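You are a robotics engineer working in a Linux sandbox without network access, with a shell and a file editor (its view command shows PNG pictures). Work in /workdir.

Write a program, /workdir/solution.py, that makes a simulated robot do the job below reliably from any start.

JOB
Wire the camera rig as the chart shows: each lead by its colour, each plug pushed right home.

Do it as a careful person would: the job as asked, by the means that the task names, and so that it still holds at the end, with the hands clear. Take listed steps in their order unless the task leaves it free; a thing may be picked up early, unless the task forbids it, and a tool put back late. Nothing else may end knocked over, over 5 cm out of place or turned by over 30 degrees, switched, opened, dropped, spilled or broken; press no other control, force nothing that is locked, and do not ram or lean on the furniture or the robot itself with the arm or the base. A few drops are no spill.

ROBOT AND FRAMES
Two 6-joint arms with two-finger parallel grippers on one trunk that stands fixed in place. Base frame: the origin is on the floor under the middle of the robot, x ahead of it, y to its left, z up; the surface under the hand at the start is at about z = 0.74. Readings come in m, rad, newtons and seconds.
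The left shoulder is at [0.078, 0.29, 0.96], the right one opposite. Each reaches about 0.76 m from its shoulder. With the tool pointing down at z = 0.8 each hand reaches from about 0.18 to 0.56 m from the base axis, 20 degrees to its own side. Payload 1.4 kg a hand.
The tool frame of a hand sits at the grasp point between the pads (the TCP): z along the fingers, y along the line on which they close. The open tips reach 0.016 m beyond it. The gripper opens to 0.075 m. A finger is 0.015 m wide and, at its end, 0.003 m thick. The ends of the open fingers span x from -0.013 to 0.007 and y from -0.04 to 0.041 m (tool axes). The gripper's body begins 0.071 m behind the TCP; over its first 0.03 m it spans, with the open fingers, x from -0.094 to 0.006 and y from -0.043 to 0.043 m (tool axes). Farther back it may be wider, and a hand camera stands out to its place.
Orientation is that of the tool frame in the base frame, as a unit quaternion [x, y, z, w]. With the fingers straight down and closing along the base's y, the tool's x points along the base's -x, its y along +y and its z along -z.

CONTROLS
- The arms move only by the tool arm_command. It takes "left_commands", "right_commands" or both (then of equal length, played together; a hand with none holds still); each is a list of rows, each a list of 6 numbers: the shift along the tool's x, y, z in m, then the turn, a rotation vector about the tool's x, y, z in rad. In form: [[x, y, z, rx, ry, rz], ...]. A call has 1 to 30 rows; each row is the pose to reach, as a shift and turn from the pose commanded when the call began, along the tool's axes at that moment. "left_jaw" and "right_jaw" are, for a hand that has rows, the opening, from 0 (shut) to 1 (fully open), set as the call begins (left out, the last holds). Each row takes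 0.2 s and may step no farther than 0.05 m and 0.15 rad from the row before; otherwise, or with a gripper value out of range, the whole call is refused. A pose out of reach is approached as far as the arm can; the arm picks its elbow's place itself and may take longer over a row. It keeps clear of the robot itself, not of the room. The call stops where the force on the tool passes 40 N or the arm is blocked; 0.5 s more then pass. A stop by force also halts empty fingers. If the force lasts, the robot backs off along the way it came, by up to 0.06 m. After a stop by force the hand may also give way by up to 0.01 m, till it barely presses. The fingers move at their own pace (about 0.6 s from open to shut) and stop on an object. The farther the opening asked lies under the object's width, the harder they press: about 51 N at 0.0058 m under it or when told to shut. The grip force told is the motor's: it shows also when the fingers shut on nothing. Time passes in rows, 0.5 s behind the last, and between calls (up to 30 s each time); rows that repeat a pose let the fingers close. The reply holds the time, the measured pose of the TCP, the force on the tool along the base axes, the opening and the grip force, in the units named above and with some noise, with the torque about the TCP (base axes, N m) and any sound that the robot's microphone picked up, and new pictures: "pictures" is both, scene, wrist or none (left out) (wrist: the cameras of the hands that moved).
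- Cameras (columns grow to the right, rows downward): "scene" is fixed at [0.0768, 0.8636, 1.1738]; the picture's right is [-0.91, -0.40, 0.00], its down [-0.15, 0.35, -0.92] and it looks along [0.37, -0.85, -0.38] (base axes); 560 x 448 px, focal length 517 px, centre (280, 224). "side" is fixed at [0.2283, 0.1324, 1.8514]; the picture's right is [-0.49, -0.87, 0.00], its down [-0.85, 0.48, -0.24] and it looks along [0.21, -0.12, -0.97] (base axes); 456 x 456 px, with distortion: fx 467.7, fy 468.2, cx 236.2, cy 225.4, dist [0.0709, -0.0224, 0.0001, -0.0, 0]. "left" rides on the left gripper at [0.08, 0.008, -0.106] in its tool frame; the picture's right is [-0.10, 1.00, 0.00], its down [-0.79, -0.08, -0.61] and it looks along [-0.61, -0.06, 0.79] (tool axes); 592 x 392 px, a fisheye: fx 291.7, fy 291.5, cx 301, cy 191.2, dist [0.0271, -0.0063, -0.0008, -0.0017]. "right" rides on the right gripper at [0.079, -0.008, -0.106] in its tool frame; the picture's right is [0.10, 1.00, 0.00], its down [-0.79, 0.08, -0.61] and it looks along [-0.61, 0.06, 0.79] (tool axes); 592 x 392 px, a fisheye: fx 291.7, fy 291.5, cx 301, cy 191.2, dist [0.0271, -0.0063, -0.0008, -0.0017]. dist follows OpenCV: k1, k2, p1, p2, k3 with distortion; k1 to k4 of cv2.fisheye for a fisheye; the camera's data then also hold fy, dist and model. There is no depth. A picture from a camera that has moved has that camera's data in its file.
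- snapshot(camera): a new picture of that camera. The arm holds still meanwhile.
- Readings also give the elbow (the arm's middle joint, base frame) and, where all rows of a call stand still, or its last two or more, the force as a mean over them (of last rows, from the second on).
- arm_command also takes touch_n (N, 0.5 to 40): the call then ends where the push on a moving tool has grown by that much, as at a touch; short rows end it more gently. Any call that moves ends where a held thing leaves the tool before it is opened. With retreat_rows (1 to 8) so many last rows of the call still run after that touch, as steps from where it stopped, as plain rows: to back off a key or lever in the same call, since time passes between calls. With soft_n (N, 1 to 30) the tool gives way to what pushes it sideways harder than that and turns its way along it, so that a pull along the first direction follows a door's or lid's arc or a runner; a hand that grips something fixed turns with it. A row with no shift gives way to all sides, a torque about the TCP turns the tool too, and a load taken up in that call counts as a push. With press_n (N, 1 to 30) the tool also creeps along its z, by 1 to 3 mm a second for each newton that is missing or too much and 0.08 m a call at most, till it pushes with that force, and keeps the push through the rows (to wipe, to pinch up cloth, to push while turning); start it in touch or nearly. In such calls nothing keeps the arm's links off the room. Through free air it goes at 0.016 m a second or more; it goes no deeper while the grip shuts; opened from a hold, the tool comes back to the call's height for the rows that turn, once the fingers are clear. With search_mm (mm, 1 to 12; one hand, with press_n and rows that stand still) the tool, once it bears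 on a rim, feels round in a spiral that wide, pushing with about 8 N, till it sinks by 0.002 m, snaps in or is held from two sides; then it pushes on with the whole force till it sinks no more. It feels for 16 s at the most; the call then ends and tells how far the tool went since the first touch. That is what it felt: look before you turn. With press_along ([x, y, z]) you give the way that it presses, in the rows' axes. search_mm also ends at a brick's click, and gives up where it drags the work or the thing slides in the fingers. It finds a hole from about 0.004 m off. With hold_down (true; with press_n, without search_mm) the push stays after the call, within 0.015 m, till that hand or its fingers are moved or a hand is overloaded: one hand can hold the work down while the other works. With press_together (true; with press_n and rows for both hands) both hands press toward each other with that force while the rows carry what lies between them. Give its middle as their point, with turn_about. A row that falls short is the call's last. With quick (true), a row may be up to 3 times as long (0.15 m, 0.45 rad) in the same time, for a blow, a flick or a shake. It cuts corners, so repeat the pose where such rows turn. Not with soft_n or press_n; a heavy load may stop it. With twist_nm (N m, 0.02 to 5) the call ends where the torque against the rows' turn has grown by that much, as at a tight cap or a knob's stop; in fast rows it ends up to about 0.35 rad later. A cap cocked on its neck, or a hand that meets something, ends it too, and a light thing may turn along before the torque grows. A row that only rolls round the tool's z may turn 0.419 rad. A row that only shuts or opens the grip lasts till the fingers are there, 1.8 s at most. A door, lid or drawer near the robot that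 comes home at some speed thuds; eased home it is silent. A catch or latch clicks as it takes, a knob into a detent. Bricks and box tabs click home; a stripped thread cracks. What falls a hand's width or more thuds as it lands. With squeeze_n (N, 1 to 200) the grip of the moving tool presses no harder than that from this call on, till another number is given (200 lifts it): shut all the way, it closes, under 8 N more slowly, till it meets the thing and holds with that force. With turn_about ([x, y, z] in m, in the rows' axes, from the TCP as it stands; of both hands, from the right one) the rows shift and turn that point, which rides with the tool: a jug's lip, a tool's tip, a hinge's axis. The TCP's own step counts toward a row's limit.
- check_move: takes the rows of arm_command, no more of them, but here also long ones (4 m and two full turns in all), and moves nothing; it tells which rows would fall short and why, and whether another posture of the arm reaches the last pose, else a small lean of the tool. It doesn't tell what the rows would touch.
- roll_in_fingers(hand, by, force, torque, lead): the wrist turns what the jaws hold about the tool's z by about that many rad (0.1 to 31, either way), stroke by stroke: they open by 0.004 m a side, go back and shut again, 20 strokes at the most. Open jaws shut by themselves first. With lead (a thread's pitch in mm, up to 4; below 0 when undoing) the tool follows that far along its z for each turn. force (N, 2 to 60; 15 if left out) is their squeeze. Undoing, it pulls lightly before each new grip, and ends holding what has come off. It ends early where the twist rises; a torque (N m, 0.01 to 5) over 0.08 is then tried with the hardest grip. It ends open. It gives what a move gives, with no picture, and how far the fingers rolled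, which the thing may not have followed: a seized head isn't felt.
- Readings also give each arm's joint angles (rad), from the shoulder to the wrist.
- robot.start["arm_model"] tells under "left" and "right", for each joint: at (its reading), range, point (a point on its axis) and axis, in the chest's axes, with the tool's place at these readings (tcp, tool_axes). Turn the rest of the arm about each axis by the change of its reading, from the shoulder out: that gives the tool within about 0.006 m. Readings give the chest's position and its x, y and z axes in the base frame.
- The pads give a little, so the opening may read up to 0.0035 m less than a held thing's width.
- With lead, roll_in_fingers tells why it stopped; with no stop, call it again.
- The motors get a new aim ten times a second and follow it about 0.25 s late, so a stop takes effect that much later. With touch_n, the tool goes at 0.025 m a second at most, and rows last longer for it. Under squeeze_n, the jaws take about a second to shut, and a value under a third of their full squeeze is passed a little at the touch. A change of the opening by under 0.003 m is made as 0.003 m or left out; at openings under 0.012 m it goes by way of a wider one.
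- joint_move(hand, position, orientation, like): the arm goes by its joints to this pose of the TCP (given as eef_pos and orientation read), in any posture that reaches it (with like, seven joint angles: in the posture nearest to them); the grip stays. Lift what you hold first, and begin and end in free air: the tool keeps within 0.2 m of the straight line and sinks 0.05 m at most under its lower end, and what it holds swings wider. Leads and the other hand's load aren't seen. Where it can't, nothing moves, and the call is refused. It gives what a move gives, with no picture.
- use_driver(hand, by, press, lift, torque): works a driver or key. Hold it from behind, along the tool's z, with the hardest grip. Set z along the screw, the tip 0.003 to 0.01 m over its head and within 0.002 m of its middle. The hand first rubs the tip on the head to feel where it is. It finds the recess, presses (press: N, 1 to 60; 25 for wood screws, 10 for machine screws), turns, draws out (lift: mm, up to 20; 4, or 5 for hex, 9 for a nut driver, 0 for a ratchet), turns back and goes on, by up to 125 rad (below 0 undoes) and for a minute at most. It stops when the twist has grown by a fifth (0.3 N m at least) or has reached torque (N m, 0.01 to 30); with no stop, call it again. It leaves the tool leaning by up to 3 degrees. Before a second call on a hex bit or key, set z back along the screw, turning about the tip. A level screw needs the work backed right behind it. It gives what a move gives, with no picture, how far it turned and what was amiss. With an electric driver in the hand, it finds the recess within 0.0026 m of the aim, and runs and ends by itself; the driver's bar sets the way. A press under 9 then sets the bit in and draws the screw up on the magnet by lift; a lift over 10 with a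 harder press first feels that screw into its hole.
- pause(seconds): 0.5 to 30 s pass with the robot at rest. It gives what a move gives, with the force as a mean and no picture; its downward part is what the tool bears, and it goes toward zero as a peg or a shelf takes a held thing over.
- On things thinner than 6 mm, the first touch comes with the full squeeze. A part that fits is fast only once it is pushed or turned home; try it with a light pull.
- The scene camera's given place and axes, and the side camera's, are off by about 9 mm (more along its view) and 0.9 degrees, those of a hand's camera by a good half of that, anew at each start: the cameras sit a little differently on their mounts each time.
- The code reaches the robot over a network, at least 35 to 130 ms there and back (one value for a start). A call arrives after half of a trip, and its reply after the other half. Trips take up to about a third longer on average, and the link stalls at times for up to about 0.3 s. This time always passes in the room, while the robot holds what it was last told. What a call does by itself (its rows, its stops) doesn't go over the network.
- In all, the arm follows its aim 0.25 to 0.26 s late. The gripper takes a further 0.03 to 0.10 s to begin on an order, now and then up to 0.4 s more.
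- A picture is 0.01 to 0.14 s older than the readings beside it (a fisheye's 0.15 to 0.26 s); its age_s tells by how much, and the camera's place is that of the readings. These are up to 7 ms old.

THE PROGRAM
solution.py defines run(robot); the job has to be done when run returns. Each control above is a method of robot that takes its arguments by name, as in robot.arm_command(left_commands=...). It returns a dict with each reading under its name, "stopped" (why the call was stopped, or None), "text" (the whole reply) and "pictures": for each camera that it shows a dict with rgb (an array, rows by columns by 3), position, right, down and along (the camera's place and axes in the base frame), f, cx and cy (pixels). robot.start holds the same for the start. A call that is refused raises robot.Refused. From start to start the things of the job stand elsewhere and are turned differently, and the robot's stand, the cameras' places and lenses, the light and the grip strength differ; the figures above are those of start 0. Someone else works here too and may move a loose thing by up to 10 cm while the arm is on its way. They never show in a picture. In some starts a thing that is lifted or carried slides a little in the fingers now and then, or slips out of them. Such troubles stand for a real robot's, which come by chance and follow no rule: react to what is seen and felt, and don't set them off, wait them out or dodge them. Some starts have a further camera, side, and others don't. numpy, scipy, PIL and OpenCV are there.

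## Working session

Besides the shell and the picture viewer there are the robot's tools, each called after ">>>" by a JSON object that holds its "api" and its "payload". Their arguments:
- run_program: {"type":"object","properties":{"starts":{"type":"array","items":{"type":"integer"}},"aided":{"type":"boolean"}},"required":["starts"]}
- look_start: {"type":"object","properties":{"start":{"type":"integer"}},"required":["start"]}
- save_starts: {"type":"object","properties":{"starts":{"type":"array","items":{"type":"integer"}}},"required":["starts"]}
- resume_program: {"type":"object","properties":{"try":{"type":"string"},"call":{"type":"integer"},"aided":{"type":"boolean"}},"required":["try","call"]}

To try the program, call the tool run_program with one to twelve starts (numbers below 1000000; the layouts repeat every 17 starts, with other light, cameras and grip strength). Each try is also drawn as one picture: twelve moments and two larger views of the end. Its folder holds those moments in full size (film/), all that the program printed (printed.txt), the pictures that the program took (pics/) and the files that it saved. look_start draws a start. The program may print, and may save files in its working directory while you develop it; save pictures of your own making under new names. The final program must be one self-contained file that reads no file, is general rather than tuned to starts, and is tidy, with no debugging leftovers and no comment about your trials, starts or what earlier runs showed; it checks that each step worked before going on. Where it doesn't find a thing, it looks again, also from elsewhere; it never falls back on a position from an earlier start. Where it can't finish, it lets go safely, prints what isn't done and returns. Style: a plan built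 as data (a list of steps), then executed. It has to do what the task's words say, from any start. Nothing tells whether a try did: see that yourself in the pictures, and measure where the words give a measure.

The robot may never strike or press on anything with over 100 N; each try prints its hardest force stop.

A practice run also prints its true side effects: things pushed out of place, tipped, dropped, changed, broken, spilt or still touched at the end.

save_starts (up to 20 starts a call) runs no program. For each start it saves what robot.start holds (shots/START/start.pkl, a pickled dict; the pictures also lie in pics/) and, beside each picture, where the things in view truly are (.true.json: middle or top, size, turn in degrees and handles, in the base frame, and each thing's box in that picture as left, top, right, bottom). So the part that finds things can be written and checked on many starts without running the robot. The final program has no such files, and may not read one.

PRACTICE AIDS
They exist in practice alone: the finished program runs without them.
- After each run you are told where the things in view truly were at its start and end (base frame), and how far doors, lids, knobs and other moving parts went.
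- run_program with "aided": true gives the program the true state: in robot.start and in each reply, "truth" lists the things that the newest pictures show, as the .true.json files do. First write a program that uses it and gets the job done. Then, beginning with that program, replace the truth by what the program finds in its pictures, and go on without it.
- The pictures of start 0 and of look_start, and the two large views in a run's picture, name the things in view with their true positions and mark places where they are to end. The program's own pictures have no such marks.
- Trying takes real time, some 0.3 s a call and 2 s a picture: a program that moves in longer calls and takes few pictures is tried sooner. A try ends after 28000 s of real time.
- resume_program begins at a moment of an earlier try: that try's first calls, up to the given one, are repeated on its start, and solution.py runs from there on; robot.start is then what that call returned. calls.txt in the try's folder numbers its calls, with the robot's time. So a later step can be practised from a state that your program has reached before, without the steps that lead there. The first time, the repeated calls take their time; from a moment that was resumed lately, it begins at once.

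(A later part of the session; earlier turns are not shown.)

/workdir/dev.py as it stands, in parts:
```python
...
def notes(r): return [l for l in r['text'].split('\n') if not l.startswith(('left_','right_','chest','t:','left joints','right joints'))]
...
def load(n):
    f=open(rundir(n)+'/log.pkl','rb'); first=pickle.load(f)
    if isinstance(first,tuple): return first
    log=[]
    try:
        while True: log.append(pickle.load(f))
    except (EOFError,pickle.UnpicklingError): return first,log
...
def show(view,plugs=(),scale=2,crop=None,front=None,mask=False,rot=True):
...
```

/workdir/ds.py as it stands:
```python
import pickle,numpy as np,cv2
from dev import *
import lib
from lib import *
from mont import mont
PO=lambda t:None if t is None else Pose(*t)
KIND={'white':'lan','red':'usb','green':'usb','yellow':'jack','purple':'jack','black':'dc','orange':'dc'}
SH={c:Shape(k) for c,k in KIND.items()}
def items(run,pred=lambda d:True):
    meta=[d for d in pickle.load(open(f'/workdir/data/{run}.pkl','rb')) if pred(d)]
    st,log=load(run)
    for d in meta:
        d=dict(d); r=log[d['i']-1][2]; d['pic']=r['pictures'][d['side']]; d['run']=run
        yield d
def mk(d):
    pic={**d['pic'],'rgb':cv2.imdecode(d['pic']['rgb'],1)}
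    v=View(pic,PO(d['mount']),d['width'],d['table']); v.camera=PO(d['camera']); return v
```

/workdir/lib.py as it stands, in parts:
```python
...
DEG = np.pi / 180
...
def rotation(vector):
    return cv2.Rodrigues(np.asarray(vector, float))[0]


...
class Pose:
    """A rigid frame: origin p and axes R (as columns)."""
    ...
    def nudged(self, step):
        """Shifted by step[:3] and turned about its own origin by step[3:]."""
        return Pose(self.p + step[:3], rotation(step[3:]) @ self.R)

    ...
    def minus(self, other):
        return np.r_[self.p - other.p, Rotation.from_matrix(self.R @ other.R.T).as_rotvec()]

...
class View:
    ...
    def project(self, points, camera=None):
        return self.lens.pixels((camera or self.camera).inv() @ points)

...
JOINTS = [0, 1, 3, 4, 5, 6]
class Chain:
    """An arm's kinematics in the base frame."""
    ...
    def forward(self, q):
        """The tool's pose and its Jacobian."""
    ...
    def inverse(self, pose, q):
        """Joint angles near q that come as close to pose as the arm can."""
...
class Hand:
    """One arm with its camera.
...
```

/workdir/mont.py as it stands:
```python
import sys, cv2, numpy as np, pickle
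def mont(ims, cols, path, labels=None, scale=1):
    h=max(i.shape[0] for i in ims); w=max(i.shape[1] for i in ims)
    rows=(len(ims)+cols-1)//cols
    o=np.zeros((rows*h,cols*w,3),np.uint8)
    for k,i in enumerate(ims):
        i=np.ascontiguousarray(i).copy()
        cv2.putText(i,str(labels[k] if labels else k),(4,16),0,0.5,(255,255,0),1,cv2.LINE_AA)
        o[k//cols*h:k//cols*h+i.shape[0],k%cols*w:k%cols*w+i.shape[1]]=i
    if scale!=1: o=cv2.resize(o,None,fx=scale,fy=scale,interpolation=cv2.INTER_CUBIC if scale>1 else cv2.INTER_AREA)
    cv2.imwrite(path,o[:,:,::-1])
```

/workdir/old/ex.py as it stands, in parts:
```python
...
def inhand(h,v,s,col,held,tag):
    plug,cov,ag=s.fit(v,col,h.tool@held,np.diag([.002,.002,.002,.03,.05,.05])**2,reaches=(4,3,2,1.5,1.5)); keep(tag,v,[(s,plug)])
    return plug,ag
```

```bash
cd /workdir && sed -n 355,625p lib.py
```

```text
    for reach in (6, 4, 3, 2, 2):
        normal, pull, agreeing = prior.copy(), prior @ mount.minus(nominal), []
        for picture, width in shots:
            lens = Lens(picture)
            points, uv, inward = outline_pixels(lens, mount, width)
            offset, strength = find_edges(picture["rgb"][..., 2].astype(np.float32), uv, inward, reach)
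            slopes = -np.einsum("ni,nik->nk", inward, lens.motion_slopes(mount, points, mount.p))
            w = (strength > 3) / (1 + (offset / (0.02 * reach ** 2 + 0.1 * reach)) ** 2) / 0.2 ** 2
            normal += slopes.T @ (w[:, None] * slopes)
            pull -= slopes.T @ (w * offset)
            agreeing.append((strength > 3) & (abs(offset) < 0.6))
        mount = mount.nudged(-np.linalg.solve(normal, pull))
    return mount, float(np.mean(agreeing))


def fit_mount(shots, nominal):
    """The camera's true pose in the tool frame and how well it fits the fingers in (picture, opening) pairs."""
    return max((refine_mount(shots, guess, nominal) for guess in guess_mounts(shots, nominal)), key=lambda fit: fit[1])


# ------------------------------------------------------------------ pictures

TABLE_RGB = np.array([63.0, 90.0, 110.0])
# colour of a lead: its RGB where the table reads TABLE_RGB, and a mix of RGB that brings it out
PAINTS = {
    "white": ((164, 162, 147), (1.0, 0.0, 0.0)),
    "red": ((138, 46, 37), (1.0, -1.0, 0.0)),
    "green": ((48, 102, 57), (-0.5, 1.0, -0.6)),
    "yellow": ((148, 122, 29), (0.5, 0.5, -0.8)),
    "purple": ((70, 47, 88), (0.6, -1.0, 0.45)),
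    "black": ((40, 42, 41), (0.0, -0.3, -0.5)),
    "orange": ((170, 93, 38), (0.9, 0.0, -0.6)),
}
COLOURS = list(PAINTS)
BARE = len(COLOURS)


def table_colour(rgb):
    """The median colour of the bluish table top in a picture, or None."""
    soft = cv2.GaussianBlur(rgb.astype(np.float32) + 1, (0, 0), 1.5)[::3, ::3]
    red, blue = np.log(soft[..., 0] / soft[..., 1]), np.log(soft[..., 2] / soft[..., 1])
    table = (abs(red + 0.36) < 0.17) & (abs(blue - 0.21) < 0.14) & (soft[..., 1] > 35)
    return np.median(soft[table], 0) if table.sum() > 1500 else None


class View:
    """A hand camera's picture, balanced on the table's colour, with the gripper masked out."""

    def __init__(self, picture, mount, width, table):
        self.lens, self.camera, self.sighted = Lens(picture), None, False
        self.rgb = picture["rgb"].astype(np.float32) * np.float32(TABLE_RGB / table)
        self.gray = cv2.cvtColor(self.rgb, cv2.COLOR_RGB2GRAY)
        rows, columns = self.gray.shape
        self.free = np.zeros((rows, columns), np.uint8)
        cv2.circle(self.free, tuple(int(c) for c in self.lens.centre), 320, 1, -1)
        self.free[[0, -1]] = self.free[:, [0, -1]] = 0
        palm = cv2.convexHull(self.project(PALM, mount).astype(np.float32))[:, 0]
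        finger = np.vstack([FINGER, FINGER_ROOT])
        for corners in [palm] + [self.project(finger_points(finger, width, side), mount) for side in (1, -1)]:
            cv2.fillPoly(self.free, [corners.round().astype(np.int32)], 0)
        self.free = cv2.erode(self.free, np.ones((5, 5), np.uint8))
        self.open, self._paint = self.free.copy(), None

    def cover(self, shape, pose):
        """Marks what a plug at pose hides."""
        for part in shape.parts:
            seen = self.camera.inv() @ (pose @ part)
            if seen[:, 2].min() > 0.02:
                hull = cv2.convexHull(self.lens.pixels(seen).round().astype(np.int32))
                cv2.fillConvexPoly(self.open, hull, 0)
                cv2.polylines(self.open, [hull], True, 0, 7)

    def project(self, points, camera=None):
        return self.lens.pixels((camera or self.camera).inv() @ points)

    def paints_at(self, points):
        """The index of the colour seen at each point, or -1 where the gripper hides it."""
        uv = self.project(points)
        return np.where(sample(self.free, uv, cv2.INTER_NEAREST), sample(self.paint, uv, cv2.INTER_NEAREST), np.int8(-1))

    @property
    def paint(self):
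        """For each pixel the index of the lead colour that it shows; BARE for the table."""
        if self._paint is None:
            soft = cv2.GaussianBlur(self.rgb, (0, 0), 0.7) + 1
            samples = np.array([PAINTS[c][0] for c in COLOURS] + [TABLE_RGB], np.float32)
            samples /= np.linalg.norm(samples, axis=1)[:, None]
            paint = (soft @ samples.T).argmax(2).astype(np.uint8)
            white, black = COLOURS.index("white"), COLOURS.index("black")
            neutral = (paint == white) | (paint == black)
            paint[neutral] = np.where(soft[..., 1][neutral] > 75, white, black)
            block = np.ones((3, 3), np.uint8)
            core = cv2.morphologyEx(np.uint8(paint == black), cv2.MORPH_OPEN, block[:2, :2])
            paint[(cv2.dilate(core, block) > 0) & (paint == BARE) & (soft[..., 1] < 75)] = black
            self._paint = paint
        return self._paint


# ----------------------------------------------------------------- the plugs

# body length, width, height, rounding; boot length and end diameters; nose length, width, height (mm)
SHAPES = {
    "lan": (32, 17, 14, 2, 13, 8.5, 4.8, 11, 11.8, 8),
    "usb": (32, 17, 12, 2, 12, 8.3, 4.9, 8, 12, 4.5),
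    "jack": (32, 13, 13, 0.8, 13, 8.6, 4.8, 12.5, 3.5, 3.5),
    "dc": (32, 13, 13, 0.8, 13, 8.6, 4.8, 8.5, 5.5, 5.5),
}


def ring(x, diameter, n=28):
    a = np.arange(n) * 2 * np.pi / n
    return np.c_[np.full(n, x), diameter / 2 * np.cos(a), diameter / 2 * np.sin(a)]


class Shape:
    """A kind of plug as three convex parts; its origin is the shoulder, x runs along the nose."""

    def __init__(self, kind, size=None):
        length, width, height, r, boot, d0, d1, nose, nose_w, nose_h = np.array(size or SHAPES[kind]) * MM
        self.kind, self.round = kind, kind in ("jack", "dc")
        self.length, self.width, self.height, self.nose, self.boot = length, width, height, nose, boot
        signs = np.array(list(itertools.product((-1, 1), repeat=3)))
        if self.round:
            profile = ((0, 2), (0.3, 0.6), (1, 0))
            body = np.vstack([ring(x, width - cut * r) for inset, cut in profile
                              for x in (-inset * r, inset * r - length)])
            tip = np.vstack([ring(0, nose_w, 16), ring(nose, nose_w, 16)])
        else:
            bulges = np.array(list(itertools.product((0.0, 1.0), repeat=3))[1:])
            corner = np.array([length, width, height]) / 2 - r + r * bulges / np.linalg.norm(bulges, axis=1)[:, None]
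            body = (signs[:, None] * corner).reshape(-1, 3) - [length / 2, 0, 0]
            tip = signs * np.array([nose, nose_w, nose_h]) / 2 + [nose / 2, 0, 0]
        self.parts = [body, np.vstack([ring(-length, d0), ring(-length - boot, d1)]), tip]

    def lying(self, x, y, yaw):
        return flat_pose((x, y, TABLE_Z + self.height / 2), yaw)

    def outline(self, view, pose, step=1.5):
        """Part numbers, points and outward normals along the silhouette."""
        hulls = []
        for part in self.parts:
            uv = view.project(pose @ part)
            order = cv2.convexHull(uv.astype(np.float32), returnPoints=False)[:, 0]
            corners = uv[order]
            sides = np.roll(corners, -1, 0) - corners
            lengths = np.linalg.norm(sides, axis=1) + 1e-9
            normals = sides[:, ::-1] * [1, -1] / lengths[:, None]
            normals *= np.sign(((corners - corners.mean(0)) * normals).sum())
            hulls.append((part[order], corners, sides, lengths, normals))
        found = []
        for k, (points, corners, sides, lengths, normals) in enumerate(hulls):
            run = np.r_[0, np.cumsum(lengths)]
            at = np.arange(step / 2, run[-1], step)
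            i = np.searchsorted(run, at) - 1
            share = ((at - run[i]) / lengths[i])[:, None]
            uv, ahead = corners[i] + share * sides[i], np.roll(points, -1, 0)
            keep = np.ones(len(at), bool) if k != 1 else points[i, 0] != ahead[i, 0]
            for m, other in enumerate(hulls):
                if m != k and (k, m) != (0, 2):
                    keep &= ((uv[:, None] - other[1]) * other[4]).sum(2).max(1) > 1.0
            local = points[i] + share * (ahead[i] - points[i])
            found.append(np.c_[np.full(len(at), k), local, normals[i]][keep])
        found = np.vstack(found)
        return found[:, 0].astype(int), pose @ found[:, 1:4], found[:, 4:]

    def fit(self, view, colour, expected, spread, reaches=(6, 4, 3, 2, 1.5, 1.5), start=None, nose=True):
        """The plug's pose, its covariance and the share of its outline that agrees."""
        pose, prior = start or expected, np.linalg.inv(spread)
        covariance, agreeing = spread, 0.0
        contrast = view.rgb @ np.float32(PAINTS[colour][1])
        for reach in reaches:
            part, points, normals = self.outline(view, pose)
            uv = view.project(points)
            use = (sample(view.free, uv, cv2.INTER_NEAREST) > 0) if len(uv) else np.zeros(0, bool)
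            use &= (part < 2) | (nose and reach <= 2)
            if use.sum() < 15:
                return expected, spread, 0.0
            part, points, normals, uv = part[use], points[use], normals[use], uv[use]
            offset, strength = find_edges(contrast, uv, normals, reach)
            if (part == 2).any():
                offset[part == 2], strength[part == 2] = find_edges(view.rgb, uv[part == 2], normals[part == 2], reach)
            slopes = np.einsum("ni,nik->nk", normals, view.lens.motion_slopes(view.camera, points, pose.p))
            step, trust = np.zeros(6), np.clip((strength - 2) / 6, 0, 1)
            for tolerance in (reach, reach / 2, max(0.4, reach / 4)):
                w = trust / (1 + ((offset - slopes @ step) / tolerance) ** 2) ** 2 / 0.6 ** 2
                covariance = np.linalg.inv(slopes.T @ (w[:, None] * slopes) + prior)
                step = covariance @ (slopes.T @ (w * offset) - prior @ pose.minus(expected))
            pose = pose.nudged(step)
            agreeing = float(((abs(offset - slopes @ step) < 0.8) & (strength > 2.5))[part < 2].mean())
        return pose, covariance, agreeing


class Ground:
    """A view laid flat, a millimetre to the cell, at the height of the lying plugs' axes."""

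    LEVEL = TABLE_Z + 6.5 * MM

    def __init__(self, view):
        self.view, eye = view, view.camera.p
        self.xs, self.ys = np.arange(-450, 39) * MM, eye[1] + np.arange(-339, 339) * MM
        grid = np.stack(np.broadcast_arrays(self.xs[None], self.ys[:, None], self.LEVEL), -1)
        uv = cv2.resize(view.project(grid[1::3, 1::3]).astype(np.float32), None, fx=3, fy=3)
        self.paint = sample(view.paint, uv, cv2.INTER_NEAREST)
        self.seen = sample(view.open, uv, cv2.INTER_NEAREST) > 0
        self.seen &= np.linalg.norm(grid - eye, axis=2) < 2.1 * (eye[2] - self.LEVEL)
        self.before_rig = grid[..., 0] < -0.011

    def cells(self, points):
        return (np.asarray(points)[..., :2] - (self.xs[0], self.ys[0])) / MM

    def shows(self, shape, pose):
        """Whether the whole of a plug that lies at pose is in view."""
        xs = np.linspace(-shape.length - shape.boot - 0.004, 0.002, 8)
        points = pose @ np.array([(x, y, 0) for x in xs for y in (-0.009, 0.009)])
        return sample(self.seen.view(np.uint8), self.cells(points), cv2.INTER_NEAREST).mean() > 0.9

    def plugs(self, colour, shape):
        """Where plugs of a colour seem to lie: (score, pose) pairs."""
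        free = self.seen & self.before_rig
        own, table = free & (self.paint == COLOURS.index(colour)), free & (self.paint == BARE)
        inside = (own - 1.0 * table - 0.15 * (free & ~own & ~table)).astype(np.float32)
        outside = own.astype(np.float32)
        mass = cv2.GaussianBlur(outside, (0, 0), 5.0) - cv2.blur(outside, (45, 45))
        found = []
        for _ in range(6):
            _, peak, _, (i, j) = cv2.minMaxLoc(mass)
            if peak < 0.3:
                break
            windows = [cv2.getRectSubPix(layer, (121, 121), (i, j)) for layer in (inside, outside)]
            spot = np.array([self.xs[i], self.ys[j], self.LEVEL])
            matches = sorted((self._match(shape, spot, yaw, windows) for yaw in np.arange(-180, 180, 10) * DEG),
                             key=lambda item: -item[0])
            opposite = next(item for item in matches if item[1].R[:, 0] @ matches[0][1].R[:, 0] < -0.5)
            score, pose = max(matches[0], opposite,
                              key=lambda item: item[0] + 0.07 * len(self.trail(colour, shape, item[1], 4)))
            cv2.circle(mass, (i, j), 12, 0, -1)
            if score > 0.45:
                found.append((score, pose))
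                ends = self.cells(pose @ np.array([[0, 0, 0], [-shape.length, 0, 0]])).round().astype(int)
                cv2.line(mass, tuple(ends[0]), tuple(ends[1]), 0, 24)
        return found

    def trail(self, colour, shape, pose, most=14):
        """Poses along a plug's cord, from its boot on, each heading toward the plug."""
        point, heading, found = pose @ np.array([-shape.length - shape.boot, 0, 0]), pose.yaw, []
        point[2], turns = TABLE_Z + 3 * MM, np.arange(-30, 31, 3) * DEG
        for _ in range(most):
            ways = np.c_[np.cos(heading + turns), np.sin(heading + turns), 0 * turns]
            paints = self.view.paints_at(point - ways[:, None] * np.arange(3, 25, 1.0)[:, None] * MM)
            shares = np.where(paints == COLOURS.index(colour), 1, 0.35 * (paints != BARE)).mean(1)
            best = (gaussian_filter1d(shares, 2.0, mode="constant") - 0.1 * turns ** 2).argmax()
            if shares[best] < 0.5:
                break
            point, heading = point - 6 * MM * ways[best], heading + turns[best]
            found.append(flat_pose(point, heading))
        return found

    def _match(self, shape, spot, yaw, windows):
        """The best place near spot for a plug that points along yaw, and its score."""
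        middle, eye = shape.lying(0, 0, yaw) @ Pose((shape.length / 2, 0, 0)), self.view.camera.p
        masks = np.zeros((2, 101, 101), np.uint8)
        for mask, part in zip(masks, shape.parts):
            rays = middle.shifted(*spot[:2]) @ part - eye
            corners = ((eye + rays * ((self.LEVEL - eye[2]) / rays[:, 2:]) - spot)[:, :2] / MM + 50) * 16
            cv2.fillConvexPoly(mask, cv2.convexHull(corners.astype(np.int32)), 1, shift=4)
        plug = masks[0] | masks[1]
        rim = np.float32(cv2.dilate(plug, np.ones((9, 9), np.uint8)) - plug)
        core = np.float32(cv2.erode(masks[0], np.ones((2, 2), np.uint8)) + 2 * (masks[1] > masks[0]))
        scores = cv2.matchTemplate(windows[0], core, cv2.TM_CCORR) - cv2.matchTemplate(windows[1], rim, cv2.TM_CCORR)
        _, score, _, (u, v) = cv2.minMaxLoc(scores / core.sum())
        return score, middle.shifted(spot[0] + (u - 10) * MM, spot[1] + (v - 10) * MM)
```

```bash
cd /workdir && sed -n 283,370p job.py; cat t5.py t6.py
```

```text
            tool = pose @ plug.taken.tool
            turn = abs(tool.yaw - (plug.pose @ plug.taken.tool).yaw)
            clear = self.clearance(tool @ gripper_points(plug.taken.jaw)) > 0.004
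            if turn < 170 * DEG and clear and hand.reaches(tool) and fitter.reaches(flat_pose(pose.p) @ plug.grip.tool):
                return pose
        return plug.pose

    # ---- steps: getting ready

    def park(self, side):
        hand = self.hand = self.hands[side]
        hand.move(*self.route(hand.base @ tool_pose((0.33, 0.42 * hand.sign, 0.97), 0, 10 * DEG)), hold=0)
        self.hand = None

    def calibrate(self, side):
        """Finds how the hand's camera sits, and where the rig stands."""
        hand = self.use(side)
        shots = [(self.robot.start["pictures"][side], self.robot.start[side + "_gripper_width"])]
        for jaw in (0.075, 0.03):
            self.go(tool_pose((0.38, 0.2 * hand.sign, 0.86), 0, 20 * DEG), jaw=jaw, hold=4, look=True)
            shots.append((hand.reply["pictures"][side], hand.width))
        nominal = hand.mount  #dev
        hand.mount, _ = fit_mount(shots, hand.mount)
        view = hand.view(shots[-1][0])
        others = [(0.40, 0.12, 0.85, 28), (0.37, 0.28, 0.85, 22), (0.44, 0.2, 0.88, 20), (0.35, 0.1, 0.84, 25)]
        while not hand.find_rig(view):
            if not others:
                raise Setback("the rig is not in view")
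            x, y, z, tilt = others.pop(0)
            view = self.go(tool_pose((x, y * hand.sign, z), 0, tilt * DEG), jaw=0.0, look=True)
        D.keep('rig', view, [], side, 'mount', dd(hand.mount.minus(nominal)), _, view.patches, pp(hand.base.inv()))  #dev
        for y in (0.33, 0.08):
            view = self.look(tool_pose((-0.11, y * hand.sign, 0.04), 0, 25 * DEG))
            D.keep('cal', view, [], view.patches, view.jump)  #dev

    def survey(self, side):
        for y in (0.06, 0.18, 0.30, 0.42):
            self.look_out(y * self.hands[side].sign, LOOKOUTS[0], side)

    def look_out(self, y, lookout, side=None):
        x, z, tilt, jaw = lookout
        goal, side = tool_pose((x, y, z), 0, tilt * DEG), side or self.sides_near(y)[0]
        if self.hands[side].reaches(goal):
            self.use(side)
            self.note(self.look(*self.route(goal), jaw=jaw))

    # ---- steps: wiring

    def wire(self):
        """Chooses the next piece of work, till all plugs are in or nothing is left to try."""
        popped = any([hand.heard("pop") for hand in self.hands.values()])
        open_sockets = [socket for socket in self.wiring if socket not in self.seated and self.tries[socket] < 8]
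        lost = [colour for colour in WIRING if len(self.lying(colour)) < self.missing(colour) and self.searches[colour] < 4]
        choices = [(self.cost(plug, socket), socket, plug)
                   for socket in open_sockets for plug in self.lying(self.wiring[socket])]
        if self.checks < 8 and (popped or not (choices or lost or self.checked)):
            return [("check_all",), ("wire",)]
        if lost and (not choices or not self.searches[lost[0]]):
            return [("search", lost[0]), ("wire",)]
        if choices:
            _, socket, plug = min(choices, key=lambda choice: choice[:2])
            return [("approach", plug, socket), ("wire",)]

    def search(self, colour):
        """Looks from one place after another till the plugs of a colour are accounted for."""
        self.searches[colour] += 1
        D.say('===== search', colour)  #dev
        middle = np.mean([socket_pose(socket).p[1] for socket in WIRING[colour]]) + 0.03 * (self.searches[colour] - 1)
        for lookout in LOOKOUTS:
            for y in sorted(middle + np.arange(-2, 3) * 0.09, key=lambda y: y * self.hand.sign if self.hand else y)[::-1]:
                self.look_out(y, lookout)
                if len(self.lying(colour)) == self.missing(colour):
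                    return
        return [("check_all",)]

    def inspect(self, plug, side):
        """Looks at a plug from close by; gives it as it is found there."""
        hand = self.use(side)
        for _ in range(3):
            x, y = np.clip(plug.middle[0] - 0.015, -0.2, -0.065), plug.middle[1]
            goals = [tool_pose((x, y, CLEAR_Z), share * np.clip(plug.pose.yaw, -0.9, 0.9), tilt * DEG)
                     for tilt in (12, 0, -12) for share in (1, 0.5, 0)]
            goal = next((goal for goal in goals if hand.reaches(goal)), tool_pose((-0.1, y, 0.07)))
            view = self.look(*self.route(goal), jaw=0.06)
            shifts = {other: np.linalg.norm(other.middle - plug.middle)
                      for other in self.note(view) if other.colour == plug.colour}
            nearest = min(shifts, key=shifts.get, default=None)
            unseen = plug in self.loose
from ds import *
A=pickle.load(open('data/inhand.pkl','rb'))
import collections
G=collections.defaultdict(list)
for d in A:
    if d['tag']!='grip': continue
    ag=None
    held=PO(d['held']); nominal=PO(d['grip'])
    # plug in the frame of the nominal plug
    e=nominal@held
    G[d['run'],d['side'],SH[d['colour']].round,d['colour']=='white'].append(pp(e))
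for k,v in G.items():
    v=np.array(v); print(k,len(v),np.median(v,0),1.48*np.median(abs(v-np.median(v,0)),0))
from ds import *
A=pickle.load(open('data/inhand.pkl','rb'))
ims=[];lab=[]
for s in range(9):
    W=[d for d in A if d['run']==f'18.{s}' and d['colour']=='white']
    for sel in (lambda d:d['tag']=='pick', lambda d:d['tag']=='grip' and d['socket'].startswith('REC'), lambda d:d['tag']=='grip' and d['socket'].startswith('NET')):
        L=[d for d in W if sel(d)]
        d=L[len(L)//3]; v=mk(d); c=v.project(PO(d['tool']).p)
        ims.append(show(v,[],2.6,(int(c[0])-36,int(c[1])-55,int(c[0])+36,int(c[1])+60))); lab.append(f"{s} {d['i']}")
mont(ims,9,'v/a.png',lab)
```

```bash
cd /workdir && cat jt.py && cat > t10.py <<'E'
from dev import *
from lib import *
import sys
K=Hand.STIFFNESS
for run in sys.argv[1:]:
    st,log=load(run)
    for side in('left','right'):
        ch=Chain(st,side); q=np.array(st[side+'_joint angles'])[JOINTS]; cmd=ch.forward(q)[0]; aim=q
        X=[];Y=[];M=[]
        for n,k,r in log:
            if side+'_commands' not in k: continue
            if r['stopped']: break
            row=np.array(k[side+'_commands'][-1]); cmd=cmd@Pose(row[:3],rotation(row[3:]))
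            m=np.array(r[side+'_joint angles'])[JOINTS]; aim=ch.inverse(cmd,m)
            J=ch.forward(m)[1]; w=np.r_[r.get(side+'_mean force',r[side+'_contact_force']),r[side+'_ft_torque']]
            X.append(aim-m); Y.append(-J.T@w); M.append(side+'_mean force' in r)
        X=np.array(X);Y=np.array(Y)
        if len(X)<15: continue
        ks=[np.polyfit(X[:,j],Y[:,j],1) for j in range(6)]
        print(run,side,len(X),sum(M),'K',np.array(ks)[:,0],'off',np.array(ks)[:,1]/K*1e3,'res mrad',np.std(Y/K-X,0)*1e3, 1.48*np.median(abs(Y/K-X),0)*1e3)
E
python t10.py 18.0 18.1 18.2 18.3 18.6 18.7
```

```text
"""joint-space history of a run: commanded rows and motor readings"""
from ds import *
class R: pass
def history(run):
    st,log=load(run); r=R(); r.start=unpack(st); H={s:Hand(r,s,None) for s in ('left','right')}; out={'left':[],'right':[]}
    for i,(n,k,rep) in enumerate(log):
        if n!='arm_command': continue
        side='left' if 'left_commands' in k else 'right'; h=H[side]
        rows=[];q=h.aim
        for row in k[side+'_commands']:
            P=h.commanded@Pose().nudged(np.array(row)); q=h.chain.inverse(P,q); rows.append(q)
        before=h.motors; h.read(rep); h.aim,h.commanded=q,P
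        if rep['stopped']: h.aim,h.commanded=h.motors,h.chain.forward(h.motors)[0]
        out[side].append(dict(i=i+1,rows=np.array(rows),before=before,after=h.motors,stopped=rep['stopped'],force=np.array(rep.get(side+'_mean force',rep[side+'_contact_force'])),t=rep['t'],quick=k.get('quick'),tool=P.p,jaw=k.get(side+'_jaw')))
    return out
if __name__=='__main__':
    pickle.dump({s:history(f'18.{s}') for s in range(9)},open('data/joints18.pkl','wb'))
18.0 left 35 28 K [40.8 43.2 74.7 11.1  7.3  3.8] off [ -1.4  -4.7  -0.5 -16.4   2.4   0.3] res mrad [ 3.7 10.9  5.3 29.8  8.9  4.2] [ 4.3 16.7  4.6 46.9 10.1  3.7]
18.0 right 38 30 K [48.2 42.6 57.4  8.3  8.6  4.7] off [  0.4  -2.7   0.9 -13.3  -1.6   0.7] res mrad [ 3.2  9.8  6.1 32.8  9.0  5.0] [ 3.4 16.4  6.8 35.1  8.7  5.7]
18.1 left 67 42 K [15.0 37.8 54.9 10.1 -0.6 -0.0] off [-0.8  2.5 -7.5 -6.6  1.5  1.1] res mrad [ 3.4 11.2  9.9 28.3 10.0  6.9] [ 3.6 15.2  9.5 31.1  7.9  6.5]
18.1 right 25 21 K [ 0.4 41.7 60.2  8.4  1.4  0.6] off [  0.2  -3.6  -0.6 -10.1  -1.8   0.2] res mrad [ 3.4 11.2  6.0 33.0  6.8  4.8] [ 2.9 17.5  3.6 33.3  7.9  5.1]
18.2 left 17 14 K [55.9 46.1 62.3  8.8  9.7  3.6] off [ -0.2  -3.2   3.1 -20.4  -0.4   1.3] res mrad [ 3.0  8.2  5.1 27.3  5.9  4.1] [ 2.7  8.1  8.4 37.7  6.5  6.7]
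18.2 right 17 15 K [21.7 48.0 67.6  9.4  5.4  4.6] off [ -0.5  -4.0   1.0 -15.4  -0.2   2.2] res mrad [ 4.2  8.7  5.2 28.7  6.9  4.8] [ 4.5 15.6  5.9 31.7  9.7  5.6]
18.3 left 30 24 K [31.0 52.0 59.3 10.5  6.8  0.0] off [-0.2 -1.3 -3.8 -9.8 -1.0 -0.7] res mrad [ 3.5  7.9  6.7 25.5  6.9  6.4] [ 6.5  9.0  9.4 36.4  6.5  8.2]
18.3 right 16 14 K [21.0 42.7 69.6  8.7  5.6  5.8] off [ -0.2  -3.7  -0.3 -15.0  -2.0   3.2] res mrad [ 3.3 12.1  6.1 38.2  7.3  5.1] [ 3.9 20.3  6.6 53.5  8.2  7.6]
18.6 left 17 15 K [ 7.7 46.0 63.4  8.8  3.9  4.3] off [  0.6  -5.6  -1.0 -15.7  -1.4   0.3] res mrad [ 3.7  9.9  6.6 28.8  7.8  4.5] [ 5.1 19.7  5.0 47.9  7.8  4.0]
18.6 right 25 21 K [26.5 56.5 67.1  9.5  8.2  7.4] off [-1.3 -0.2 -0.2 -4.7 -4.4  2.2] res mrad [ 4.0  9.1  5.0 27.3  7.2  3.3] [ 6.2 10.0  5.3 31.5  8.2  5.3]
18.7 left 38 30 K [15.8 37.9 30.6  1.6 -1.1 -0.1] off [  0.8   5.5   0.7 -17.7  -1.7   1.1] res mrad [ 2.9 10.0  8.5 28.0  9.2  6.3] [ 3.5 12.3  5.8 27.9 10.2  4.3]
18.7 right 16 14 K [39.4 43.9 74.9  9.8  7.3  6.0] off [ 0.5 -1.0 -2.9 -3.4 -0.8  0.8] res mrad [ 3.4 11.2  3.7 35.4  8.9  3.7] [ 3.7 12.4  6.0 38.0  6.9  5.5]
```

```bash
cd /workdir && ls runs | tr '\n' ' ' && cat > t11.py <<'E'
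from dev import *
import sys,collections,re
for run in sys.argv[1:]:
    st,log=load(run); t=st['t']; C=collections.Counter()
    for i,(n,k,r) in enumerate(log):
        if k.get('quick'):
            side='left' if 'left_commands' in k else 'right'
            rows=np.array(k[side+'_commands'])
            C[len(rows),str(r['stopped'])[:90],'snap' in str(r.get('heard'))]+=1
        t=r['t']
    print(run)
    for k,v in sorted(C.items()): print('  ',v,k)
E
python t11.py 17 18.0 18.3 18.7
```

```text
002_start0 003_start0 004_start0 005_start0 006_start0 006_start1 007_start0 007_start1 008_start0 009_start0 010_start0 011_start0 012_start0 013_start0 014_start0 015_start0 016_start0 017_start0 018_start0 018_start1 018_start2 018_start3 018_start4 018_start5 018_start6 018_start7 018_start8 020_start2 021_start0 17
   13 (4, 'None', False)
   7 (7, 'None', False)
   6 (7, 'None', True)
   6 (8, 'None', True)
   1 (8, 'stopped in row 7 (right hand): the arm was blocked; the commanded pose is now the measured', True)
18.0
   16 (4, 'None', False)
   3 (4, 'stopped in row 4 (left hand): the arm was blocked; the commanded pose is now the measured ', False)
   6 (4, 'stopped in row 4 (right hand): the arm was blocked; the commanded pose is now the measured', False)
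   5 (8, 'None', True)
   2 (8, 'stopped in row 5 (left hand): the arm was blocked; the commanded pose is now the measured ', True)
   4 (8, 'stopped in row 5 (right hand): the arm was blocked; the commanded pose is now the measured', True)
   2 (8, 'stopped in row 6 (left hand): the arm was blocked; the commanded pose is now the measured ', True)
18.3
   13 (4, 'None', False)
   4 (4, 'stopped in row 4 (left hand): the arm was blocked; the commanded pose is now the measured ', False)
   1 (4, 'stopped in row 4 (right hand): the arm was blocked; the commanded pose is now the measured', False)
   5 (8, 'None', True)
   2 (8, 'stopped in row 5 (left hand): the arm was blocked; the commanded pose is now the measured ', True)
   1 (8, 'stopped in row 5 (right hand): the arm was blocked; the commanded pose is now the measured', True)
   4 (8, 'stopped in row 6 (left hand): the arm was blocked; the commanded pose is now the measured ', True)
   2 (8, 'stopped in row 6 (right hand): the arm was blocked; the commanded pose is now the measured', True)
18.7
   17 (4, 'None', False)
   1 (4, 'stopped in row 4 (left hand): the arm was blocked; the commanded pose is now the measured ', False)
   4 (8, 'None', True)
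   2 (8, 'stopped in row 5 (left hand): the arm was blocked; the commanded pose is now the measured ', True)
   1 (8, 'stopped in row 5 (right hand): the arm was blocked; the commanded pose is now the measured', False)
   2 (8, 'stopped in row 5 (right hand): the arm was blocked; the commanded pose is now the measured', True)
   1 (8, 'stopped in row 6 (left hand): the arm was blocked; the commanded pose is now the measured ', False)
   2 (8, 'stopped in row 6 (left hand): the arm was blocked; the commanded pose is now the measured ', True)
   3 (8, 'stopped in row 6 (right hand): the arm was blocked; the commanded pose is now the measured', True)
```

```bash
cd /workdir && cat > t11.py <<'E'
from dev import *
from lib import *
import sys,collections,re
np.set_printoptions(precision=0)
for run in sys.argv[1:]:
    st,log=load(run); t=st['t']; prev=st; cmd={s:Pose(st[s+'_eef_pos'],Rotation.from_quat(st[s+'_orientation']).as_matrix()) for s in('left','right')}
    for i,(n,k,r) in enumerate(log):
        if n!='arm_command': continue
        side='left' if 'left_commands' in k else 'right'
        rows=np.array(k[side+'_commands']); P=[cmd[side]@Pose().nudged(x) for x in rows]
        m0=Pose(prev[side+'_eef_pos'],Rotation.from_quat(prev[side+'_orientation']).as_matrix())
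        m1=Pose(r[side+'_eef_pos'],Rotation.from_quat(r[side+'_orientation']).as_matrix())
        if k.get('quick') and len(rows)>4:
            print(run,i+1,side[0],'lead mm',np.array([np.linalg.norm(p.p-m0.p) for p in P])*1e3,'deg',np.array([np.linalg.norm(p.minus(m0)[3:]) for p in P]).max()/DEG//1,'dt %.2f'%(r['t']-prev['t']),'moved',(m1.p-m0.p)*1e3,str(r['stopped'])[11:17],r.get('heard'),np.array(r[side+'_contact_force']))
        cmd[side]=m1 if r['stopped'] else P[-1]; prev=r
E
python t11.py 17 18.3; python - <<'E'
from dev import *
st,log=load('18.3')
for n,k,r in log:
    if r['stopped']: print(r['stopped']); print(notes(r)); break
E
```

```text
17 26 r lead mm [102. 136. 170. 170. 102.  43.  43.] deg 34.0 dt 2.10 moved [ 4.  1. -1.]  None [-3. -1. -4.]
17 27 r lead mm [ 77. 111. 162. 222. 222. 111.  43.  43.] deg 44.0 dt 2.30 moved [ 4. -0.  1.]  snap [-1.  1. -1.]
17 39 r lead mm [ 92. 123. 154. 154.  92.  38.  38.] deg 31.0 dt 2.20 moved [ 5.  1. -1.]  snap [-2. -1. -3.]
17 51 r lead mm [105. 140. 174. 174. 105.  44.  44.] deg 34.0 dt 2.20 moved [ 1.  2. -1.]  None [-6. -0. -0.]
17 52 r lead mm [ 80. 114. 166. 227. 227. 114.  45.  45.] deg 45.0 dt 2.30 moved [ 4.  1. -0.]  snap [-1. -0.  1.]
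17 64 r lead mm [109. 145. 181. 181. 109.  46.  46.] deg 35.0 dt 2.10 moved [ 2. -1. -1.]  None [-4.  1. -0.]
17 65 r lead mm [ 82. 118. 172. 235. 235. 118.  46.  46.] deg 46.0 dt 2.00 moved [ 2.  1. -1.] row 7  snap [ 0.  0. -5.]
17 79 l lead mm [108. 143. 179. 179. 108.  46.  46.] deg 35.0 dt 2.00 moved [ 3.  1. -1.]  None [-3.  0.  2.]
17 80 l lead mm [ 82. 118. 171. 233. 233. 118.  47.  47.] deg 45.0 dt 2.40 moved [ 4. -0.  0.]  snap [-3.  1. -0.]
17 112 l lead mm [ 99. 131. 164. 164.  99.  42.  42.] deg 33.0 dt 2.10 moved [ 7. -1. -1.]  snap [-2.  1. -1.]
17 124 l lead mm [107. 142. 177. 177. 107.  45.  45.] deg 35.0 dt 2.10 moved [ 5. -1. -1.]  snap [-2.  1.  1.]
17 148 l lead mm [109. 145. 181. 181. 109.  47.  47.] deg 35.0 dt 2.10 moved [ 0. -0.  0.]  None [-3. -1. -4.]
17 149 l lead mm [ 83. 118. 172. 235. 235. 118.  47.  47.] deg 46.0 dt 2.30 moved [5. 0. 1.]  snap [-4. -1. -0.]
17 161 l lead mm [112. 148. 184. 184. 112.  49.  49.] deg 36.0 dt 2.10 moved [ 5. -0. -1.]  snap [-4.  0. -1.]
17 180 r lead mm [102. 138. 174. 174. 102.  40.  40.] deg 34.0 dt 2.10 moved [ 1. -1. -1.]  None [-6.  0. -2.]
17 181 r lead mm [ 76. 112. 165. 228. 228. 112.  40.  40.] deg 45.0 dt 2.30 moved [4. 1. 0.]  snap [-2.  0. -4.]
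17 193 r lead mm [ 98. 134. 169. 169.  98.  37.  37.] deg 33.0 dt 2.00 moved [ 2. -0. -1.]  None [-4. -0. -1.]
17 194 r lead mm [ 73. 109. 162. 223. 223. 109.  38.  38.] deg 44.0 dt 2.30 moved [4. 0. 0.]  snap [-2.  0. -2.]
17 207 l lead mm [ 95. 126. 157. 157.  95.  41.  41.] deg 31.0 dt 2.10 moved [ 5. -2. -1.]  snap [-4. -1. -0.]
17 219 l lead mm [102. 136. 169. 169. 102.  44.  44.] deg 33.0 dt 2.10 moved [ 5. -1. -1.]  snap [-5.  0. -3.]
18.3 27 r lead mm [ 95. 181. 241. 241. 172. 103.  34.  34.] deg 48.0 dt 1.70 moved [ 5.  0. -2.] row 6  snap [-0.  0. -4.]
18.3 40 r lead mm [ 83. 165. 222. 222. 156.  91.  26.  26.] deg 44.0 dt 2.30 moved [ 4.  1. -1.]  snap [-2. -0. -2.]
18.3 80 l lead mm [ 92. 176. 234. 234. 167. 100.  33.  33.] deg 47.0 dt 1.60 moved [ 3.  1. -2.] row 6  snap [ 1.  0. -5.]
18.3 92 l lead mm [ 92. 181. 242. 242. 170. 100.  30.  30.] deg 47.0 dt 1.70 moved [ 7. -0.  0.] row 6  snap [ 1.  0. -7.]
18.3 118 l lead mm [ 76. 152. 205. 205. 144.  84.  23.  23.] deg 42.0 dt 2.20 moved [ 3. -2. -1.]  snap [-0. -1. -3.]
18.3 131 l lead mm [ 88. 175. 235. 235. 165.  96.  27.  27.] deg 46.0 dt 1.70 moved [ 4. -1. -2.] row 6  snap [ 2. -1. -6.]
18.3 147 l lead mm [ 83. 166. 224. 224. 157.  91.  25.  25.] deg 45.0 dt 2.20 moved [ 5. -2. -1.]  snap [-0. -1. -4.]
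18.3 166 l lead mm [ 92. 183. 245. 245. 172. 101.  29.  29.] deg 48.0 dt 1.60 moved [ 4.  1. -1.] row 5  snap [-0. -1. -6.]
18.3 182 l lead mm [ 82. 162. 217. 217. 153.  90.  26.  26.] deg 44.0 dt 2.30 moved [ 8. -2. -1.]  snap [-1.  0. -6.]
18.3 204 r lead mm [ 79. 158. 214. 214. 150.  87.  24.  24.] deg 43.0 dt 2.30 moved [ 4.  1. -1.]  snap [-5.  0.  1.]
18.3 221 l lead mm [ 90. 180. 241. 241. 169.  99.  28.  28.] deg 47.0 dt 1.60 moved [ 3. -1. -2.] row 5  snap [ 1. -1. -6.]
18.3 240 l lead mm [ 90. 180. 242. 242. 170.  99.  27.  27.] deg 48.0 dt 1.60 moved [ 2.  1. -1.] row 6  snap [ 0.  0. -5.]
18.3 261 r lead mm [ 93. 182. 244. 244. 172. 102.  31.  31.] deg 48.0 dt 1.60 moved [ 2.  1. -1.] row 5  snap [-1.  1. -4.]
18.3 276 r lead mm [ 91. 181. 244. 244. 171. 100.  28.  28.] deg 48.0 dt 1.70 moved [ 4. -2. -1.] row 6  snap [ 1.  0. -6.]
stopped in row 6 (right hand): the arm was blocked; the commanded pose is now the measured one
['heard: snap', 'stops so far: 1', 'stopped in row 6 (right hand): the arm was blocked; the commanded pose is now the measured one']
```

```bash
cd /workdir && cat > t6.py <<'E'
from ds import *
A=pickle.load(open('data/inhand.pkl','rb'))
ims=[];lab=[]
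for s in (0,1,2,3,6,7):
    W=[d for d in A if d['run']==f'18.{s}' and d['colour']=='white']
    for sel in (lambda d:d['tag']=='pick' and d['width']<.02, lambda d:d['tag']=='grip' and d['socket'].startswith('REC'), lambda d:d['tag']=='grip' and d['socket'].startswith('NET')):
        L=[d for d in W if sel(d)]
        d=L[len(L)//3]; v=mk(d); c=v.project(PO(d['tool']).p)
        ims.append(show(v,[],3,(int(c[0])-30,int(c[1])-55,int(c[0])+30,int(c[1])+60))); lab.append(f"{s} {d['i']}")
mont(ims,9,'v/a.png',lab)
E
python t6.py; python t5.py
```

```text
('18.0', 'right', True, False) 23 [-1.7 -0.1  0.6 -0.3 -0.6 -0.2] [1.7 0.6 0.5 0.3 1.0 0.9]
('18.0', 'left', True, False) 2 [ 0.2 -0.2  0.3  0.4 -0.7  0.0] [0.0 0.1 0.0 0.0 1.1 0.0]
('18.0', 'left', False, False) 43 [-2.1  0.1  0.2 -0.1 -0.7  0.4] [0.7 0.2 0.3 0.3 0.7 0.5]
('18.0', 'left', False, True) 35 [ 1.1 -0.0  2.5 -0.0 -2.6  0.1] [1.8 0.6 2.4 0.3 4.1 0.9]
('18.1', 'right', True, False) 27 [-0.2 -0.3  0.8  0.7 -1.7 -0.7] [1.0 0.7 1.0 0.3 2.3 1.7]
('18.1', 'left', False, True) 72 [ 0.9 -0.8  3.4  0.2 -7.5 -1.1] [2.6 0.7 0.6 0.4 2.0 1.2]
('18.1', 'left', False, False) 22 [ 0.2  0.1  0.4  0.2 -1.2  0.8] [2.1 0.4 0.5 0.2 1.5 0.5]
('18.1', 'left', True, False) 6 [-2.3 -0.0 -0.7 -0.6  0.7  0.2] [0.1 0.1 0.6 0.0 0.5 0.3]
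('18.2', 'right', True, False) 50 [-0.7  0.1  1.0  0.4 -0.7  0.2] [0.8 0.2 1.0 0.6 1.7 0.6]
('18.2', 'left', False, False) 40 [-0.2 -0.2  0.9 -0.1 -2.0 -0.0] [1.7 0.2 0.3 0.3 1.0 0.2]
('18.2', 'left', True, False) 6 [-2.6  0.5  0.2  0.0  0.5  1.0] [0.2 0.1 0.4 0.0 0.5 0.2]
('18.2', 'left', False, True) 57 [ 0.3 -0.5  2.7 -0.1 -7.6 -0.7] [1.5 0.7 1.5 0.4 2.3 1.0]
('18.3', 'right', True, False) 25 [-0.9  0.2  0.8  0.4 -0.7  0.2] [1.0 0.2 0.6 0.1 1.2 0.3]
('18.3', 'left', False, True) 8 [ 1.5 -0.3  0.9 -0.0 -2.1 -0.1] [2.4 1.3 0.2 0.4 2.2 2.1]
('18.3', 'left', True, False) 9 [-1.1  0.2  0.5 -0.2  0.3  0.1] [1.2 0.2 0.3 0.8 0.6 0.5]
('18.3', 'left', False, False) 23 [-1.6  0.1  0.1  0.0 -1.1  0.4] [0.3 0.2 0.2 0.7 0.7 0.4]
('18.4', 'right', True, False) 44 [-2.0  0.1  0.2  0.3 -0.0  0.1] [1.2 0.4 0.6 0.4 1.6 0.6]
('18.4', 'left', False, True) 46 [ 4.1  1.1  0.6 -0.3 -5.3  1.0] [3.6 0.3 1.3 0.7 3.5 0.7]
('18.4', 'left', False, False) 34 [ 0.2  1.1  0.9 -1.3 -1.2  1.3] [2.8 0.3 0.2 0.8 2.2 0.4]
('18.4', 'left', True, False) 47 [-0.3  0.7 -1.0 -0.3 -0.3  0.8] [1.4 0.3 1.4 0.2 2.7 0.4]
('18.5', 'right', True, False) 32 [-1.4  0.2  0.7  0.2 -1.3  0.4] [1.7 0.4 0.7 1.4 1.8 1.0]
('18.5', 'left', False, False) 52 [ 2.2 -0.5  0.6 -0.2 -1.8 -0.8] [3.2 0.5 0.8 0.3 2.3 0.9]
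('18.5', 'left', False, True) 97 [ 0.0 -0.8  3.1 -0.0 -7.2 -0.8] [1.9 0.5 1.1 0.2 2.3 0.8]
('18.5', 'left', True, False) 34 [-2.5  0.0 -0.8 -0.7  1.7  0.2] [1.0 0.1 1.4 0.5 1.2 0.1]
('18.6', 'left', False, True) 47 [-0.4 -0.0  2.3 -0.2 -5.5 -0.6] [1.9 0.9 1.1 0.3 3.1 1.7]
('18.6', 'right', True, False) 25 [-2.3  0.1  1.0 -0.1 -1.4  0.0] [0.4 0.1 0.5 0.2 1.3 0.2]
('18.6', 'left', False, False) 25 [-1.7 -0.1  0.6 -0.2 -2.1  0.0] [0.3 0.2 0.3 0.2 1.2 0.4]
('18.6', 'left', True, False) 2 [-0.7 -0.2  1.2  0.3 -1.4 -0.7] [0.0 0.1 0.0 0.0 2.1 0.7]
('18.7', 'right', True, False) 18 [ 0.9 -0.2  0.7  0.6 -1.6 -0.6] [2.2 0.2 0.5 0.1 1.7 0.7]
('18.7', 'left', False, True) 18 [ 1.2 -0.3  0.7 -0.0 -1.7 -0.4] [1.9 1.1 1.2 0.2 2.9 1.1]
('18.7', 'left', True, False) 8 [-1.3 -0.2  0.2  0.7 -0.3  0.0] [0.0 0.2 0.1 0.0 0.5 0.4]
('18.7', 'left', False, False) 18 [-2.4 -0.1  0.4 -0.2 -1.5  0.4] [1.3 0.3 0.3 0.2 1.1 0.7]
('18.8', 'left', False, False) 17 [-1.8 -0.1  0.3 -0.2 -1.0  0.1] [1.9 0.3 0.3 0.5 1.3 0.5]
('18.8', 'left', True, False) 2 [-5.2  0.1  0.3 -0.3 -0.1  0.6] [0.0 0.2 0.1 0.0 0.9 0.2]
('18.8', 'left', False, True) 33 [ 1.0 -0.8  1.9 -0.1 -4.9 -1.0] [0.5 1.0 2.4 0.3 6.1 0.9]
```

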